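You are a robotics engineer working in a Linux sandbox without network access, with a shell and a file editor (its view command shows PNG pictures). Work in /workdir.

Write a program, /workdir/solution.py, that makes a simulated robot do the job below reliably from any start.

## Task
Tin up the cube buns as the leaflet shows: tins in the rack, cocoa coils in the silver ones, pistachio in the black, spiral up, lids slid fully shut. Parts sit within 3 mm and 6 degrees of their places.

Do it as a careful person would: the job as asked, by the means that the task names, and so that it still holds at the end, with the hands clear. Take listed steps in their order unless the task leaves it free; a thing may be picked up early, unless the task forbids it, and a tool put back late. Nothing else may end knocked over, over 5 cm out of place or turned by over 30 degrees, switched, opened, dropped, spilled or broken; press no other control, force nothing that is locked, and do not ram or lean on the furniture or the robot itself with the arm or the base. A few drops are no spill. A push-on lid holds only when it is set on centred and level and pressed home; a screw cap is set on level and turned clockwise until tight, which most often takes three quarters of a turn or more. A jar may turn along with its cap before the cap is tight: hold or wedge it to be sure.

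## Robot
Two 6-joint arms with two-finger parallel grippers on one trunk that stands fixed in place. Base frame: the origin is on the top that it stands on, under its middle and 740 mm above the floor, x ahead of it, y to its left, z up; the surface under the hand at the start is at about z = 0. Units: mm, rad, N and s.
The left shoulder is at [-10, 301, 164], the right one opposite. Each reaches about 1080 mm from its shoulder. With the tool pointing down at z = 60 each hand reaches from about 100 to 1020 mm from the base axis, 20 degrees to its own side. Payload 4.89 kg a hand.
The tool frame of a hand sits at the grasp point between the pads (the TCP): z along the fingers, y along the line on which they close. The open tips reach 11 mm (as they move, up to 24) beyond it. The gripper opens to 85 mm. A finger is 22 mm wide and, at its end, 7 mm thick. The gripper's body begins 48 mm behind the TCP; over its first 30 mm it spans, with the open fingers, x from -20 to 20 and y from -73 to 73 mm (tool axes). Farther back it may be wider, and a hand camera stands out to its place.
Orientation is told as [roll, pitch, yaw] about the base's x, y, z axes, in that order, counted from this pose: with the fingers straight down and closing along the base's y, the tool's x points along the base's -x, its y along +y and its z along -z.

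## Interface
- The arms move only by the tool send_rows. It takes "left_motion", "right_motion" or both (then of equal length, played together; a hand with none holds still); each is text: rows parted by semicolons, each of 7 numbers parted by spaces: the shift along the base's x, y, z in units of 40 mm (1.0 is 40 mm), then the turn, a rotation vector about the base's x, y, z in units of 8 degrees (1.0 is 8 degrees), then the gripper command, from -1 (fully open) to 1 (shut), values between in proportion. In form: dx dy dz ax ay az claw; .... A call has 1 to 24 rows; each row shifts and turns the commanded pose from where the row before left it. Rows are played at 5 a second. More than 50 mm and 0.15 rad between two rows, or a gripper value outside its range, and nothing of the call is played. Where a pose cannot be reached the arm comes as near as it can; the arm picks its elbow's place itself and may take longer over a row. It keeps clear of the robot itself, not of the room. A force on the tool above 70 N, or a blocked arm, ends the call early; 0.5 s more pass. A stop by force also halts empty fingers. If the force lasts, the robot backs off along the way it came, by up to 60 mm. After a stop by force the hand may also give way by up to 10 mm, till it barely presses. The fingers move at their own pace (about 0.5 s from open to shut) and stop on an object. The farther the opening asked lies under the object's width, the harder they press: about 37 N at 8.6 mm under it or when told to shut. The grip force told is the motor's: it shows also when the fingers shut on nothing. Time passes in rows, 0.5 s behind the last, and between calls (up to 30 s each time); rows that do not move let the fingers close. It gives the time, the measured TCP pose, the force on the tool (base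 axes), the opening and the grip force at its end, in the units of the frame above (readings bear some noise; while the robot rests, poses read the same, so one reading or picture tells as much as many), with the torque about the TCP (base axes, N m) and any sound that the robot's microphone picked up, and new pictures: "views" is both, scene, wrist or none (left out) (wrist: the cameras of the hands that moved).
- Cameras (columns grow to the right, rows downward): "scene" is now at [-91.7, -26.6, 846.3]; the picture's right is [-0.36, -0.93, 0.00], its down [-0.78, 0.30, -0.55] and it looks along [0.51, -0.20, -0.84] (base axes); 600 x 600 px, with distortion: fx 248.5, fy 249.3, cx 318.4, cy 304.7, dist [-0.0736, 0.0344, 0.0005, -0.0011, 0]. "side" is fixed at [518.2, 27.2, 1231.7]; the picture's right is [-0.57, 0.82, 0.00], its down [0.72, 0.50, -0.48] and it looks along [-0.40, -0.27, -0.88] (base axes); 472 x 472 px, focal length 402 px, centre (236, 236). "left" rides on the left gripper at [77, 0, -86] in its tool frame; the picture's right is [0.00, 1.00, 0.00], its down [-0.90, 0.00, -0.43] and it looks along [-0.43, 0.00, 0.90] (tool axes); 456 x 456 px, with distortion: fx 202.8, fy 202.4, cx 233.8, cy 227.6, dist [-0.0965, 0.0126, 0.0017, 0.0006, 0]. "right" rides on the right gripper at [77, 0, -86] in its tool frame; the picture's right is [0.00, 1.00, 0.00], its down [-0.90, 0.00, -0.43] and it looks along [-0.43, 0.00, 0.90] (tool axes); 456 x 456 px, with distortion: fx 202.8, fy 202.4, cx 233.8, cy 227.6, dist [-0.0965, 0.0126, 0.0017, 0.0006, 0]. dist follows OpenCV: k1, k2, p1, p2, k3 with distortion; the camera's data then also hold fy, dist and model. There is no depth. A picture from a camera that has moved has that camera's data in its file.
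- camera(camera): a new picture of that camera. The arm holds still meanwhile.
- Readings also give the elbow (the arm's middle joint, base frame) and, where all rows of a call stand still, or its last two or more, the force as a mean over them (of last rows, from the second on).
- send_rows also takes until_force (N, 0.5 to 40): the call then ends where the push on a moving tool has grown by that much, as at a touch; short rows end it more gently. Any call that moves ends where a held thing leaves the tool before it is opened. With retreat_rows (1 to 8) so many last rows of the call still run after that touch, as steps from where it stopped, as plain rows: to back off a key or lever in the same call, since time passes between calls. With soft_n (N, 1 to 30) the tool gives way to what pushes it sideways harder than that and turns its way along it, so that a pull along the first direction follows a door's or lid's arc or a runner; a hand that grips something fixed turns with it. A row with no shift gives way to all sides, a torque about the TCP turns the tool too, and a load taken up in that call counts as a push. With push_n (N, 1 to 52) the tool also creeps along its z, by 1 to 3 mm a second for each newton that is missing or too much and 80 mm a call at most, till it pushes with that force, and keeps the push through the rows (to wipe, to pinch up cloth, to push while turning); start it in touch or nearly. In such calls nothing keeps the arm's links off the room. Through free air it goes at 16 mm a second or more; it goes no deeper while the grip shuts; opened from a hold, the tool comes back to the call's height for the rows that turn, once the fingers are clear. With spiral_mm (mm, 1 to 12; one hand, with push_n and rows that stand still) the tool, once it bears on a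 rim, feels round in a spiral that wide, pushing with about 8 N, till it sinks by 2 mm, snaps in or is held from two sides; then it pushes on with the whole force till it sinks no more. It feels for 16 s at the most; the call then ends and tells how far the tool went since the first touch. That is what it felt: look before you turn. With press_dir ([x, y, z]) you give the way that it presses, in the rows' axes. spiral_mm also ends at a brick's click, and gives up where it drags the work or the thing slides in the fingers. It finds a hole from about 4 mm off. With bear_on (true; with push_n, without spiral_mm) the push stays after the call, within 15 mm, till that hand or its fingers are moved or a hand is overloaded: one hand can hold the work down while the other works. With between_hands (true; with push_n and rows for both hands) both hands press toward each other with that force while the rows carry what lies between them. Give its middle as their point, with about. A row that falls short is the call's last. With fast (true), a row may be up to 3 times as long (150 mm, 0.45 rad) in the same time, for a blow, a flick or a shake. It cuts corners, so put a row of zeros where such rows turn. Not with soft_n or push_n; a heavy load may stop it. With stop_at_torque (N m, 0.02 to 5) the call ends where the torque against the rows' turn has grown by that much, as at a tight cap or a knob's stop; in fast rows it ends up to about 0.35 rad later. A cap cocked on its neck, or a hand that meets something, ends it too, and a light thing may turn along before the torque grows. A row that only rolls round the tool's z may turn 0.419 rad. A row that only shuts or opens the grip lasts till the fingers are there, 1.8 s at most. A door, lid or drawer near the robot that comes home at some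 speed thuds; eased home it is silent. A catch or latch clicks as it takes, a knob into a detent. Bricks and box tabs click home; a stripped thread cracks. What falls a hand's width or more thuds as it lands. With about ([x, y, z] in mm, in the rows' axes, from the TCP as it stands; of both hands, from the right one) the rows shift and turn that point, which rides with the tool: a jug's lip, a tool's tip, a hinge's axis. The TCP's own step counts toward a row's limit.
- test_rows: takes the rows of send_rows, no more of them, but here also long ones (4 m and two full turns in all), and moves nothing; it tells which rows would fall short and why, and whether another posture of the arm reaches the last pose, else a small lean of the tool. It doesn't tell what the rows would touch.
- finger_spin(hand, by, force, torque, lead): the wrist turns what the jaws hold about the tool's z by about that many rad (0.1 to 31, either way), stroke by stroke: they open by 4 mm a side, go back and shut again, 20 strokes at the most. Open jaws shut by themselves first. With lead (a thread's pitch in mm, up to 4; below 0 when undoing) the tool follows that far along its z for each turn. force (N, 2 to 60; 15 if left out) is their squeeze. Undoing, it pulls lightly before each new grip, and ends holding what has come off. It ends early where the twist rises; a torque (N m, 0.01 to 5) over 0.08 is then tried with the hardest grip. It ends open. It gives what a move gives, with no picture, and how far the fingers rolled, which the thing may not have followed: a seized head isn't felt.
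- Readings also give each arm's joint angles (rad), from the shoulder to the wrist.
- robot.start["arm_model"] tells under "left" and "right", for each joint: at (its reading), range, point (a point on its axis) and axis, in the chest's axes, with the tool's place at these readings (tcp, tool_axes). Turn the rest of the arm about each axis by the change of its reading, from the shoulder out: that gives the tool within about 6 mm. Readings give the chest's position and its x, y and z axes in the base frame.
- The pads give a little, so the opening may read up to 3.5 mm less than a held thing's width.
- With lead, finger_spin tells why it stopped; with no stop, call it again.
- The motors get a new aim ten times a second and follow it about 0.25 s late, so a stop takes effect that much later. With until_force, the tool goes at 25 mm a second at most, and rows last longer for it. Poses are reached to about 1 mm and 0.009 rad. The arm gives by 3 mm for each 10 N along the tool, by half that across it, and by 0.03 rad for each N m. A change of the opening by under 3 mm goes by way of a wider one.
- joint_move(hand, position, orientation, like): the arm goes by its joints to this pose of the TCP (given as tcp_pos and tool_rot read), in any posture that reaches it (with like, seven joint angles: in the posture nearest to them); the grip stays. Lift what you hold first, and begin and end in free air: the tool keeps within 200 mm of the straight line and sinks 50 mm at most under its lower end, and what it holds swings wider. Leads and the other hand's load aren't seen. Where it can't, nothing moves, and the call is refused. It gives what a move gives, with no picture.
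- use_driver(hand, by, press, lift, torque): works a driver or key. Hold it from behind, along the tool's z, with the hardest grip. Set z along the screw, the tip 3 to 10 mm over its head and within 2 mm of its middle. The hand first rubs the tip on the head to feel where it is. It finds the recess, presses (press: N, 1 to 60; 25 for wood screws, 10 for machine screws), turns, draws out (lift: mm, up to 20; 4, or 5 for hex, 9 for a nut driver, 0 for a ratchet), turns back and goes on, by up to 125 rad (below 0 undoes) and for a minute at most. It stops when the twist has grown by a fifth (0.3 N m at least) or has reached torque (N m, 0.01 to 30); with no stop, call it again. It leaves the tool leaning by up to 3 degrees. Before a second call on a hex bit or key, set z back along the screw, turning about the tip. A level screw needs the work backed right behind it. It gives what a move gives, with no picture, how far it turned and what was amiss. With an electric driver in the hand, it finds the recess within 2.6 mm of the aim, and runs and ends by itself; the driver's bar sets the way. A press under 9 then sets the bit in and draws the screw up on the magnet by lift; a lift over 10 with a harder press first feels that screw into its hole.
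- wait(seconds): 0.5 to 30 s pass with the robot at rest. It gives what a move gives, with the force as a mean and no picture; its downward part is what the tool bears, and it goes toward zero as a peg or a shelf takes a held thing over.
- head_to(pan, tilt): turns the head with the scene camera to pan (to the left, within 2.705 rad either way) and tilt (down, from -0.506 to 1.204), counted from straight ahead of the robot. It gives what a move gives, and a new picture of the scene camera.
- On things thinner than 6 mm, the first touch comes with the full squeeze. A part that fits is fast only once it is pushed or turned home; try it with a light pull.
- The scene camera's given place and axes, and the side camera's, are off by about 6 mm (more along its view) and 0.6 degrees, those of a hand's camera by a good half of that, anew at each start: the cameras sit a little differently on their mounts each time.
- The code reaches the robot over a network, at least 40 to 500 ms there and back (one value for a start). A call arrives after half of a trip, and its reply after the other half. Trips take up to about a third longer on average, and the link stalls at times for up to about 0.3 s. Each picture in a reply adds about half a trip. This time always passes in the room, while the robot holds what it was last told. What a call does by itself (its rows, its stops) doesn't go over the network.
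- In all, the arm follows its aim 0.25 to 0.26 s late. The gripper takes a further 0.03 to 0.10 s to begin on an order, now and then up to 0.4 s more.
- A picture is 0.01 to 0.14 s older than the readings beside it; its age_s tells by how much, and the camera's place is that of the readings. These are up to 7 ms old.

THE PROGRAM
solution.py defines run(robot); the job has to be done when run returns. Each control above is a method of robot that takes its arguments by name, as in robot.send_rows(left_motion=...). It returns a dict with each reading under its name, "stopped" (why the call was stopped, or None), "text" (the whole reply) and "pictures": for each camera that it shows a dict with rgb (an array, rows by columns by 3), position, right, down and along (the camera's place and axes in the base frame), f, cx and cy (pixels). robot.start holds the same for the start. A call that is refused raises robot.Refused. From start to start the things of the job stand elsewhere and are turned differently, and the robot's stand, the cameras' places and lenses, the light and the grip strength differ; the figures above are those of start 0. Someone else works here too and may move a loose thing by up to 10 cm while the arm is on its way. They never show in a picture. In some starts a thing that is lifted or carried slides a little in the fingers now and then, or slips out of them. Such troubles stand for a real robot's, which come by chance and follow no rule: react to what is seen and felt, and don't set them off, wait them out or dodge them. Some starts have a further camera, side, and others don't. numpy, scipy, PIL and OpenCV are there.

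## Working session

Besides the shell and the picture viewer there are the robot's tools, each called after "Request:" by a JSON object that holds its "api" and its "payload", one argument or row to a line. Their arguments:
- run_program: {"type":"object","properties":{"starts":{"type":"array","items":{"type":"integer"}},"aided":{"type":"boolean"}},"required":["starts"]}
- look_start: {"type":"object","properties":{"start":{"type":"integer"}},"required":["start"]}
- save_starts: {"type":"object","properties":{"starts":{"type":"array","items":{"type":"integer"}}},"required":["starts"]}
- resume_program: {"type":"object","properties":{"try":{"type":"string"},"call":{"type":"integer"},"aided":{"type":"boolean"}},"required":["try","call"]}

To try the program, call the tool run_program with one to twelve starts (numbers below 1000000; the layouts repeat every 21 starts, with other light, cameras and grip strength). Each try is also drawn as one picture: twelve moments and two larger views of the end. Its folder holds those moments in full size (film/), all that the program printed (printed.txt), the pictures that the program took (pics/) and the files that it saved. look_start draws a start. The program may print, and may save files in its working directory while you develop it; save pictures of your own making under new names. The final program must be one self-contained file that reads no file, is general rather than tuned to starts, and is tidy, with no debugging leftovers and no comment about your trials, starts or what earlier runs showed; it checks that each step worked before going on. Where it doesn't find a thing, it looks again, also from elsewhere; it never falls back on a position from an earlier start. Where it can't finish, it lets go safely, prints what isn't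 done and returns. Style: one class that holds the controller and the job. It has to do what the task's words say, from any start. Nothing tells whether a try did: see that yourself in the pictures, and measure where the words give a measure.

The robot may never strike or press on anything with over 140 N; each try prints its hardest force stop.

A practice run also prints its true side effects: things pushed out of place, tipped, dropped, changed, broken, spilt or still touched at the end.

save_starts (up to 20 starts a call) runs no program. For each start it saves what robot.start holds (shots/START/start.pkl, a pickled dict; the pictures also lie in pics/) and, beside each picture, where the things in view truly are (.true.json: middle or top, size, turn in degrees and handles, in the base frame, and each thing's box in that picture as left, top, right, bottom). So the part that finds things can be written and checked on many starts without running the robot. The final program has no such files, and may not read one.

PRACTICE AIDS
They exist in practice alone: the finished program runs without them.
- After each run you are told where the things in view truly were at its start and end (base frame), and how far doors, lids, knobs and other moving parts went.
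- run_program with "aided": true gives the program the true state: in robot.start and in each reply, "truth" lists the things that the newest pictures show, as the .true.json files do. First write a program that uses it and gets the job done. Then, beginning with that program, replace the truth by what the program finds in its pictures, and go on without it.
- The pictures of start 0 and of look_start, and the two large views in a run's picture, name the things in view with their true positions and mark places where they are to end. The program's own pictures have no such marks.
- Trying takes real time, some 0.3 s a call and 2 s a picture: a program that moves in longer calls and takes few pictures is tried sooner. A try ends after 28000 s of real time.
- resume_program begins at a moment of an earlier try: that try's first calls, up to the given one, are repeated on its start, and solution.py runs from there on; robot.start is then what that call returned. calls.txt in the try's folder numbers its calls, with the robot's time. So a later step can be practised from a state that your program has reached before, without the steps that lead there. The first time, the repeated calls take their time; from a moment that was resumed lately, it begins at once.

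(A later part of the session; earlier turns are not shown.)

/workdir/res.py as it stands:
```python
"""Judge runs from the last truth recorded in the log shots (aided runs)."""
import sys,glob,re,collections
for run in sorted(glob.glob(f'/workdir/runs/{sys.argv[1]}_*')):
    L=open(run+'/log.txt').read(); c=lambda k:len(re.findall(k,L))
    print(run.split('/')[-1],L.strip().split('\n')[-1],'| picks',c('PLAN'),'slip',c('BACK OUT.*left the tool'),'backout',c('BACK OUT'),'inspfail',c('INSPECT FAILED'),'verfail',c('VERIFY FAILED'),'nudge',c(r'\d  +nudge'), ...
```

Request:
{"api": "run_program", "payload": {
  "starts": [187,229,192,193,194,195,196,198],
  "aided": true
}}

```text
start 187: the program ran to its end; ended at 586 s after 499 calls; force stops 0; side effects: none; picture: runs/042_start187/film.png
truly, at the start (base frame, mm): tin rack middle [252.0, -50.0, 15.0], turned -90.0 degrees; cube tin middle [447.0, 145.0, 28.0], turned 42.0 degrees; cocoa dough coil middle [99.0, 11.0, 14.0], turned -138.0 degrees; sliding lid middle [121.0, -102.0, 13.0], turned 65.0 degrees; cube tin middle [273.0, 237.0, 28.0], turned 74.0 degrees; pistachio dough coil middle [469.0, -240.0, 19.0], turned -63.0 degrees; sliding lid middle [308.0, -303.0, 13.0], turned -76.0 degrees; cube tin middle [291.0, 329.0, 28.0], turned -79.0 degrees; cocoa dough coil middle [155.0, 107.0, 14.0], turned -175.0 degrees; sliding lid middle [453.0, -388.0, 13.0], turned -156.0 degrees; cube tin middle [39.0, 135.0, 28.0], turned -54.0 degrees; pistachio dough coil middle [439.0, 271.0, 14.0], turned 115.0 degrees; sliding lid middle [190.0, -317.0, 13.0], turned -19.0 degrees; leaflet middle [624.0, -95.0, 133.0], turned -92.0 degrees; pastry board middle [411.0, -89.0, 4.0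], turned -81.0 degrees; brownie pack middle [146.0, -785.0, 9.0], turned -4.0 degrees
truly, at the end (base frame, mm): tin rack middle [252.0, -49.0, 15.0], turned -90.0 degrees; cube tin middle [262.0, 82.0, 31.0], turned 90.0 degrees; cocoa dough coil middle [261.0, 83.0, 21.0], turned 135.0 degrees; sliding lid middle [262.0, -94.0, 67.0], turned -90.0 degrees; cube tin middle [262.0, -5.0, 31.0], turned 90.0 degrees; pistachio dough coil middle [261.0, -180.0, 21.0], turned 9.0 degrees; sliding lid middle [263.0, -6.0, 67.0], turned -90.0 degrees; cube tin middle [262.0, -93.0, 31.0], turned -90.0 degrees; cocoa dough coil middle [261.0, -93.0, 21.0], turned -112.0 degrees; sliding lid middle [263.0, 82.0, 67.0], turned -90.0 degrees; cube tin middle [262.0, -180.0, 31.0], turned -90.0 degrees; sliding lid middle [263.0, -181.0, 67.0], turned -90.0 degrees; pastry board middle [411.0, -89.0, 4.0], turned -81.0 degrees; leaflet middle [624.0, -95.0, 133.0], turned -92.0 degrees
Trouble with a lid: the held thing left the tool
All four buns are tinned up.

start 229: the program ran to its end; ended at 561 s after 492 calls; force stops 0; side effects: none; picture: runs/042_start229/film.png
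truly, at the start (base frame, mm): tin rack middle [252.0, -50.0, 15.0], turned -90.0 degrees; cube tin middle [447.0, 145.0, 28.0], turned 42.0 degrees; cocoa dough coil middle [99.0, 11.0, 14.0], turned -138.0 degrees; sliding lid middle [121.0, -102.0, 13.0], turned 65.0 degrees; cube tin middle [273.0, 237.0, 28.0], turned 74.0 degrees; pistachio dough coil middle [469.0, -240.0, 19.0], turned -63.0 degrees; sliding lid middle [308.0, -303.0, 13.0], turned -76.0 degrees; cube tin middle [291.0, 329.0, 28.0], turned -79.0 degrees; cocoa dough coil middle [155.0, 107.0, 14.0], turned -175.0 degrees; sliding lid middle [453.0, -388.0, 13.0], turned -156.0 degrees; cube tin middle [39.0, 135.0, 28.0], turned -54.0 degrees; pistachio dough coil middle [439.0, 271.0, 14.0], turned 115.0 degrees; sliding lid middle [190.0, -317.0, 13.0], turned -19.0 degrees; pastry board middle [411.0, -89.0, 4.0], turned -81.0 degrees; leaflet middle [624.0, -95.0, 133.0], turned -92.0 degrees; brownie pack middle [146.0, -785.0, 9.0], turned -4.0 degrees
truly, at the end (base frame, mm): tin rack middle [253.0, -50.0, 15.0], turned -90.0 degrees; cube tin middle [263.0, 83.0, 31.0], turned 90.0 degrees; cocoa dough coil middle [262.0, -94.0, 21.0], turned 134.0 degrees; sliding lid middle [264.0, -93.0, 67.0], turned -90.0 degrees; cube tin middle [263.0, -5.0, 31.0], turned 90.0 degrees; pistachio dough coil middle [262.0, -6.0, 21.0], turned 12.0 degrees; sliding lid middle [264.0, -6.0, 67.0], turned -90.0 degrees; cube tin middle [262.0, -93.0, 31.0], turned -90.0 degrees; cocoa dough coil middle [263.0, 83.0, 21.0], turned -112.0 degrees; sliding lid middle [264.0, 83.0, 67.0], turned -90.0 degrees; cube tin middle [262.0, -181.0, 31.0], turned -90.0 degrees; pistachio dough coil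 middle [262.0, -181.0, 21.0], turned 114.0 degrees; sliding lid middle [263.0, -182.0, 67.0], turned -90.0 degrees; pastry board middle [411.0, -89.0, 4.0], turned -81.0 degrees; leaflet middle [624.0, -95.0, 133.0], turned -92.0 degrees
All four buns are tinned up.

start 192: the program ran to its end; ended at 597 s after 513 calls; force stops 0; side effects: none; picture: runs/042_start192/film.png
truly, at the start (base frame, mm): tin rack middle [259.0, 68.0, 15.0], turned -89.0 degrees; cube tin middle [114.0, 266.0, 28.0], turned 53.0 degrees; cocoa dough coil middle [131.0, 45.0, 14.0], turned -117.0 degrees; sliding lid middle [109.0, -49.0, 13.0], turned -175.0 degrees; cube tin middle [291.0, 438.0, 28.0], turned -46.0 degrees; pistachio dough coil middle [411.0, 158.0, 22.0], turned -156.0 degrees; sliding lid middle [198.0, -209.0, 13.0], turned -4.0 degrees; cube tin middle [465.0, 373.0, 28.0], turned -35.0 degrees; cocoa dough coil middle [116.0, 124.0, 14.0], turned -158.0 degrees; sliding lid middle [479.0, -260.0, 13.0], turned -77.0 degrees; cube tin middle [349.0, 320.0, 28.0], turned -121.0 degrees; pistachio dough coil middle [398.0, 35.0, 22.0], turned -173.0 degrees; sliding lid middle [340.0, -222.0, 13.0], turned 80.0 degrees; leaflet middle [585.0, 54.0, 133.0], turned -80.0 degrees; pastry board middle [376.0, 50.0, 4.0], turned -90.0 degrees
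truly, at the end (base frame, mm): tin rack middle [260.0, 67.0, 15.0], turned -88.0 degrees; cube tin middle [271.0, 24.0, 31.0], turned 92.0 degrees; cocoa dough coil middle [271.0, 24.0, 21.0], turned -84.0 degrees; sliding lid middle [275.0, -64.0, 67.0], turned -89.0 degrees; cube tin middle [274.0, -63.0, 31.0], turned -88.0 degrees; pistachio dough coil middle [273.0, -64.0, 21.0], turned -153.0 degrees; sliding lid middle [268.0, 201.0, 67.0], turned -88.0 degrees; cocoa dough coil middle [266.0, 199.0, 21.0], turned 170.0 degrees; sliding lid middle [270.0, 112.0, 67.0], turned -89.0 degrees; cube tin middle [269.0, 112.0, 31.0], turned -89.0 degrees; pistachio dough coil middle [269.0, 111.0, 21.0], turned -138.0 degrees; sliding lid middle [272.0, 24.0, 67.0], turned -88.0 degrees; pastry board middle [376.0, 50.0, 4.0], turned -90.0 degrees; leaflet middle [585.0, 54.0, 133.0], turned -80.0 degrees
All four buns are tinned up.

start 193: the program ran to its end; ended at 733 s after 524 calls; force stops 0; side effects: none; picture: runs/042_start193/film.png
truly, at the start (base frame, mm): tin rack middle [252.0, -50.0, 15.0], turned -90.0 degrees; cube tin middle [261.0, 196.0, 28.0], turned -82.0 degrees; cocoa dough coil middle [349.0, -166.0, 22.0], turned -68.0 degrees; sliding lid middle [70.0, -152.0, 13.0], turned 158.0 degrees; cube tin middle [170.0, 313.0, 28.0], turned -105.0 degrees; pistachio dough coil middle [426.0, 65.0, 22.0], turned -15.0 degrees; sliding lid middle [235.0, -362.0, 13.0], turned -45.0 degrees; cube tin middle [306.0, 324.0, 28.0], turned 3.0 degrees; cocoa dough coil middle [167.0, 222.0, 14.0], turned -76.0 degrees; sliding lid middle [386.0, -530.0, 13.0], turned 5.0 degrees; cube tin middle [427.0, 231.0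, 28.0], turned -78.0 degrees; pistachio dough coil middle [116.0, -22.0, 14.0], turned -113.0 degrees; sliding lid middle [386.0, -270.0, 13.0], turned 161.0 degrees; leaflet middle [620.0, -140.0, 133.0], turned -89.0 degrees; pastry board middle [389.0, -37.0, 4.0], turned -94.0 degrees
truly, at the end (base frame, mm): tin rack middle [252.0, -50.0, 15.0], turned -90.0 degrees; cube tin middle [262.0, 83.0, 31.0], turned -90.0 degrees; cocoa dough coil middle [261.0, 83.0, 21.0], turned -8.0 degrees; sliding lid middle [263.0, -6.0, 67.0], turned -90.0 degrees; cube tin middle [262.0, -183.0, 31.0], turned -90.0 degrees; pistachio dough coil middle [262.0, -6.0, 21.0], turned 18.0 degrees; sliding lid middle [263.0, -182.0, 67.0], turned -90.0 degrees; cube tin middle [262.0, -94.0, 31.0], turned 90.0 degrees; cocoa dough coil middle [261.0, -94.0, 21.0], turned -76.0 degrees; sliding lid middle [263.0, -94.0, 67.0], turned -90.0 degrees; cube tin middle [262.0, -6.0, 31.0], turned -90.0 degrees; pistachio dough coil middle [262.0, -184.0, 21.0], turned -155.0 degrees; sliding lid middle [263.0, 84.0, 67.0], turned -90.0 degrees; pastry board middle [389.0, -37.0, 4.0], turned -94.0 degrees; leaflet middle [620.0, -140.0, 133.0], turned -89.0 degrees
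Trouble with a lid: the fingers did not close on the part
All four buns are tinned up.

start 194: the program ran to its end; ended at 903 s after 939 calls; force stops 0; side effects: none; picture: runs/042_start194/film.png
truly, at the start (base frame, mm): tin rack middle [252.0, -50.0, 15.0], turned -90.0 degrees; cube tin middle [245.0, 206.0, 28.0], turned -75.0 degrees; cocoa dough coil middle [154.0, -88.0, 14.0], turned 162.0 degrees; sliding lid middle [256.0, -340.0, 13.0], turned -92.0 degrees; cube tin middle [242.0, 315.0, 28.0], turned -95.0 degrees; pistachio dough coil middle [428.0, -197.0, 19.0], turned 145.0 degrees; sliding lid middle [44.0, -284.0, 13.0], turned -158.0 degrees; cube tin middle [73.0, 268.0, 28.0], turned 20.0 degrees; cocoa dough coil middle [78.0, -165.0, 14.0], turned 41.0 degrees; sliding lid middle [423.0, -402.0, 13.0], turned -4.0 degrees; cube tin middle [347.0, 187.0, 28.0], turned 176.0 degrees; pistachio dough coil middle [395.0, 31.0, 22.0], turned -55.0 degrees; sliding lid middle [360.0, -302.0, 13.0], turned -71.0 degrees; leaflet middle [588.0, 56.0, 133.0], turned -87.0 degrees; pastry board middle [405.0, -39.0, 4.0], turned -84.0 degrees
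truly, at the end (base frame, mm): tin rack middle [253.0, -49.0, 15.0], turned -90.0 degrees; cube tin middle [263.0, 83.0, 31.0], turned -90.0 degrees; cocoa dough coil middle [264.0, 83.0, 21.0], turned -170.0 degrees; sliding lid middle [263.0, -182.0, 67.0], turned -90.0 degrees; cube tin middle [262.0, -181.0, 31.0], turned -90.0 degrees; pistachio dough coil middle [263.0, -4.0, 21.0], turned -154.0 degrees; sliding lid middle [44.0, -284.0, 13.0], turned -158.0 degrees; cube tin middle [261.0, -93.0, 31.0], turned 90.0 degrees; cocoa dough coil middle [47.0, -51.0, 21.0], turned -38.0 degrees; sliding lid middle [264.0, -4.0, 67.0], turned -90.0 degrees; cube tin middle [263.0, -5.0, 31.0], turned -90.0 degrees; pistachio dough coil middle [263.0, -182.0, 21.0], turned -19.0 degrees; sliding lid middle [265.0, 82.0, 67.0], turned -90.0 degrees; pastry board middle [405.0, -38.0, 4.0], turned -84.0 degrees; leaflet middle [588.0, 56.0, 133.0], turned -87.0 degrees
Trouble with a tin: the held thing left the tool
Trouble with a coil: the part has slipped
Not in place: coil 3, lid 3

start 195: the program ran to its end; ended at 565 s after 524 calls; force stops 0; side effects: none; picture: runs/042_start195/film.png
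truly, at the start (base frame, mm): tin rack middle [248.0, -154.0, 15.0], turned -89.0 degrees; cube tin middle [225.0, 108.0, 28.0], turned 65.0 degrees; cocoa dough coil middle [194.0, -496.0, 14.0], turned -74.0 degrees; sliding lid middle [300.0, -414.0, 13.0], turned 121.0 degrees; cube tin middle [92.0, 240.0, 28.0], turned 167.0 degrees; pistachio dough coil middle [73.0, -268.0, 14.0], turned -123.0 degrees; sliding lid middle [223.0, -621.0, 13.0], turned -35.0 degrees; cube tin middle [422.0, 68.0, 28.0], turned 8.0 degrees; cocoa dough coil middle [440.0, -235.0, 22.0], turned 165.0 degrees; sliding lid middle [343.0, -576.0, 13.0], turned -149.0 degrees; cube tin middle [417.0, 205.0, 28.0], turned -53.0 degrees; pistachio dough coil middle [464.0, -309.0, 22.0], turned 30.0 degrees; sliding lid middle [408.0, -458.0, 13.0], turned -125.0 degrees; pastry board middle [415.0, -196.0, 4.0], turned -73.0 degrees; brownie pack middle [146.0, -885.0, 9.0], turned -4.0 degrees; leaflet middle [630.0, -192.0, 133.0], turned -89.0 degrees
truly, at the end (base frame, mm): tin rack middle [248.0, -154.0, 15.0], turned -89.0 degrees; cube tin middle [257.0, -21.0, 31.0], turned 91.0 degrees; cocoa dough coil middle [257.0, -198.0, 21.0], turned 16.0 degrees; sliding lid middle [260.0, -197.0, 67.0], turned -89.0 degrees; cube tin middle [260.0, -285.0, 31.0], turned -89.0 degrees; pistachio dough coil middle [259.0, -285.0, 21.0], turned -153.0 degrees; sliding lid middle [261.0, -284.0, 67.0], turned -89.0 degrees; cube tin middle [259.0, -197.0, 31.0], turned 91.0 degrees; cocoa dough coil middle [255.0, -21.0, 21.0], turned -73.0 degrees; sliding lid middle [258.0, -20.0, 67.0], turned -89.0 degrees; cube tin middle [258.0, -109.0, 31.0], turned -89.0 degrees;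 pistachio dough coil middle [258.0, -109.0, 21.0], turned 97.0 degrees; sliding lid middle [259.0, -109.0, 67.0], turned -89.0 degrees; pastry board middle [415.0, -196.0, 4.0], turned -73.0 degrees; leaflet middle [630.0, -192.0, 133.0], turned -89.0 degrees
All four buns are tinned up.

start 196: the program ran to its end; ended at 606 s after 510 calls; force stops 0; side effects: none; picture: runs/042_start196/film.png
truly, at the start (base frame, mm): tin rack middle [252.0, 50.0, 15.0], turned -90.0 degrees; cube tin middle [92.0, 287.0, 28.0], turned 50.0 degrees; cocoa dough coil middle [438.0, -148.0, 14.0], turned -147.0 degrees; sliding lid middle [129.0, -200.0, 13.0], turned 140.0 degrees; cube tin middle [361.0, 410.0, 28.0], turned -42.0 degrees; pistachio dough coil middle [444.0, 106.0, 14.0], turned -28.0 degrees; sliding lid middle [172.0, -335.0, 13.0], turned -160.0 degrees; cube tin middle [190.0, 396.0, 28.0], turned -30.0 degrees; cocoa dough coil middle [344.0, -51.0, 22.0], turned 37.0 degrees; sliding lid middle [468.0, -392.0, 13.0], turned -122.0 degrees; cube tin middle [448.0, 282.0, 28.0], turned 176.0 degrees; pistachio dough coil middle [143.0, -83.0, 14.0], turned -130.0 degrees; sliding lid middle [289.0, -232.0, 13.0], turned 131.0 degrees; pastry board middle [376.0, 50.0, 4.0], turned -90.0 degrees; leaflet middle [610.0, 63.0, 133.0], turned -86.0 degrees
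truly, at the end (base frame, mm): tin rack middle [252.0, 50.0, 15.0], turned -90.0 degrees; cube tin middle [262.0, 7.0, 31.0], turned 90.0 degrees; cocoa dough coil middle [260.0, 183.0, 21.0], turned -115.0 degrees; sliding lid middle [263.0, 7.0, 67.0], turned -90.0 degrees; cube tin middle [262.0, -82.0, 31.0], turned -90.0 degrees; pistachio dough coil middle [261.0, 94.0, 21.0], turned 4.0 degrees; sliding lid middle [263.0, -82.0, 67.0], turned -90.0 degrees; cube tin middle [262.0, 183.0, 31.0], turned -90.0 degrees; cocoa dough coil middle [262.0, 7.0, 21.0], turned 90.0 degrees; sliding lid middle [263.0, 94.0, 67.0], turned -90.0 degrees; cube tin middle [262.0, 94.0, 31.0], turned -90.0 degrees; pistachio dough coil middle [261.0, -81.0, 21.0], turned -158.0 degrees; sliding lid middle [263.0, 184.0, 67.0], turned -90.0 degrees; pastry board middle [376.0, 50.0, 4.0], turned -90.0 degrees; leaflet middle [610.0, 63.0, 133.0], turned -86.0 degrees
All four buns are tinned up.

start 198: the program ran to its end; ended at 572 s after 506 calls; force stops 0; side effects: none; picture: runs/042_start198/film.png
truly, at the start (base frame, mm): tin rack middle [270.0, 14.0, 15.0], turned -90.0 degrees; cube tin middle [251.0, 328.0, 28.0], turned -25.0 degrees; cocoa dough coil middle [392.0, 128.0, 22.0], turned 134.0 degrees; sliding lid middle [200.0, -249.0, 13.0], turned 176.0 degrees; cube tin middle [140.0, 238.0, 28.0], turned 173.0 degrees; pistachio dough coil middle [104.0, 71.0, 14.0], turned -20.0 degrees; sliding lid middle [246.0, -350.0, 13.0], turned -118.0 degrees; cube tin middle [357.0, 404.0, 28.0], turned 12.0 degrees; cocoa dough coil middle [534.0, 403.0, 14.0], turned -101.0 degrees; sliding lid middle [408.0, -340.0, 13.0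], turned 143.0 degrees; cube tin middle [423.0, 306.0, 28.0], turned 66.0 degrees; pistachio dough coil middle [90.0, -35.0, 14.0], turned 42.0 degrees; sliding lid middle [414.0, -148.0, 13.0], turned -43.0 degrees; leaflet middle [608.0, 139.0, 133.0], turned -87.0 degrees; pastry board middle [396.0, 77.0, 4.0], turned -90.0 degrees
truly, at the end (base frame, mm): tin rack middle [271.0, 14.0, 15.0], turned -90.0 degrees; cube tin middle [281.0, -29.0, 31.0], turned -90.0 degrees; cocoa dough coil middle [280.0, 145.0, 21.0], turned 158.0 degrees; sliding lid middle [282.0, -29.0, 67.0], turned -90.0 degrees; cube tin middle [281.0, -118.0, 31.0], turned -90.0 degrees; pistachio dough coil middle [280.0, 57.0, 21.0], turned 43.0 degrees; sliding lid middle [281.0, 146.0, 67.0], turned -90.0 degrees; cube tin middle [280.0, 146.0, 31.0], turned 90.0 degrees; sliding lid middle [281.0, 57.0, 67.0], turned -90.0 degrees; cube tin middle [280.0, 58.0, 31.0], turned 90.0 degrees; sliding lid middle [282.0, -118.0, 67.0], turned -90.0 degrees; pastry board middle [396.0, 77.0, 4.0], turned -90.0 degrees; leaflet middle [608.0, 139.0, 133.0], turned -87.0 degrees
Trouble with a lid: the fingers did not close on the part
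All four buns are tinned up.
```

```bash
cd /workdir; python res.py 042; python t67.py 042
```

```text
042_start187 586 #96 END cpu 19 | picks 13 slip 1 backout 1 inspfail 0 verfail 0 nudge 1 askew 0 jam 0 pour 0 noplan 0 err 0 | All four buns are tinned up.
042_start192 597 #96 END cpu 18 | picks 12 slip 0 backout 0 inspfail 0 verfail 0 nudge 4 askew 0 jam 0 pour 0 noplan 0 err 0 | All four buns are tinned up.
042_start193 733 #100 END cpu 19 | picks 13 slip 0 backout 1 inspfail 0 verfail 0 nudge 3 askew 0 jam 0 pour 0 noplan 0 err 0 | All four buns are tinned up.
042_start194 903 #236 END cpu 59 | picks 17 slip 1 backout 2 inspfail 2 verfail 0 nudge 0 askew 0 jam 0 pour 0 noplan 3 err 0 | Not in place: coil 3, lid 3
042_start195 565 #97 END cpu 22 | picks 13 slip 0 backout 0 inspfail 0 verfail 0 nudge 1 askew 0 jam 0 pour 0 noplan 0 err 0 | All four buns are tinned up.
042_start196 606 #92 END cpu 18 | picks 12 slip 0 backout 0 inspfail 0 verfail 0 nudge 2 askew 0 jam 0 pour 0 noplan 0 err 0 | All four buns are tinned up.
042_start198 572 #100 END cpu 19 | picks 13 slip 0 backout 1 inspfail 0 verfail 0 nudge 3 askew 1 jam 0 pour 0 noplan 0 err 0 | All four buns are tinned up.
042_start229 561 #100 END cpu 20 | picks 13 slip 0 backout 0 inspfail 1 verfail 0 nudge 3 askew 0 jam 0 pour 0 noplan 0 err 0 | All four buns are tinned up.Traceback (most recent call last):
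  File "/workdir/t67.py", line 19, in <module>
    slot=rack@SLOTS[i]; tin,coil,lid=(g(k,i) for k in KINDS); t=(inverse(slot)@tin)[:2,3]; c=(coil-tin)[:2,3]@slot[:2,:2]
                                                                                              ~~~~^~~~
TypeError: unsupported operand type(s) for -: 'NoneType' and 'float'
```

```bash
cd /workdir && cp buns.py old/buns_v11.py && ls && ls -d */042* 2>/dev/null; cat lg.sh; wc -l buns.py
```

```text
__pycache__
a.txt
aided.py
b.txt
buns.py
cal.pkl
cal0.npy
cal0r.npy
chaos.py
check040.png
cubes.pkl
dev.py
devlib.py
dims.py
e1.py
e10.py
e11.py
e12.py
e13.py
e2.py
e3.py
e4.py
e5.py
e6.py
e7.py
e8.py
e9.py
ed.py
exp.py
exp2.py
exp3.py
f1.png
f2.png
f3.png
f4.png
fin.py
finds.pkl
heldcoils.pkl
hyp0.pkl
hyp1.pkl
jams.pkl
job.py
lay1.png
lay2.png
layouts.py
lg.sh
lv.npy
mkjam.py
mkseek.py
mont.py
motion.py
off.py
old
p1.py
pics
res.py
runs
shots
show.py
sight.py
solution.py
sp.pkl
spiral_c.npy
spiral_p.npy
start0
t1.py
t10.py
t11.py
t12.py
t13.py
t14.py
t15.py
t16.py
t17.py
t18.py
t19.py
t2.py
t20.py
t21.py
t22.py
t23.py
t24.py
t25.py
t26.py
t27.py
t28.py
t29.py
t3.py
t30.py
t31.py
t32.py
t33.py
t34.py
t35.py
t36.py
t37.py
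t38.py
t39.py
t4.py
t40.py
t41.py
t42.py
t43.py
t44.py
t45.py
t46.py
t47.py
t48.py
t49.py
t5.py
t50.py
t51.py
t52.py
t53.py
t54.py
t55.py
t56.py
t57.py
t58.py
t59.py
t6.py
t60.py
t61.py
t62.py
t63.py
t64.py
t65.py
t66.py
t67.py
t7.py
t8.py
t9.py
tab.py
v.png
v2.png
v3.png
vis.py
wrap.py
runs/042_start187
runs/042_start192
runs/042_start193
runs/042_start194
runs/042_start195
runs/042_start196
runs/042_start198
runs/042_start229
#!/bin/bash
# condensed log
grep -v "insert_tin'\] stopped in row 1\|\['nudge', 'shift'\]\|\['insert_lid', 'shift'\]" runs/$1/log.txt | sed -e 's/stopped in row [0-9]* ([a-z]* hand): //; s/the force on the tool changed/force/; s/np.float64//g; s/  */ /g; s/cpu [0-9.]*//; s/the commanded pose is now the measured one//' | cut -c1-${2:-200}
1481 buns.py
```

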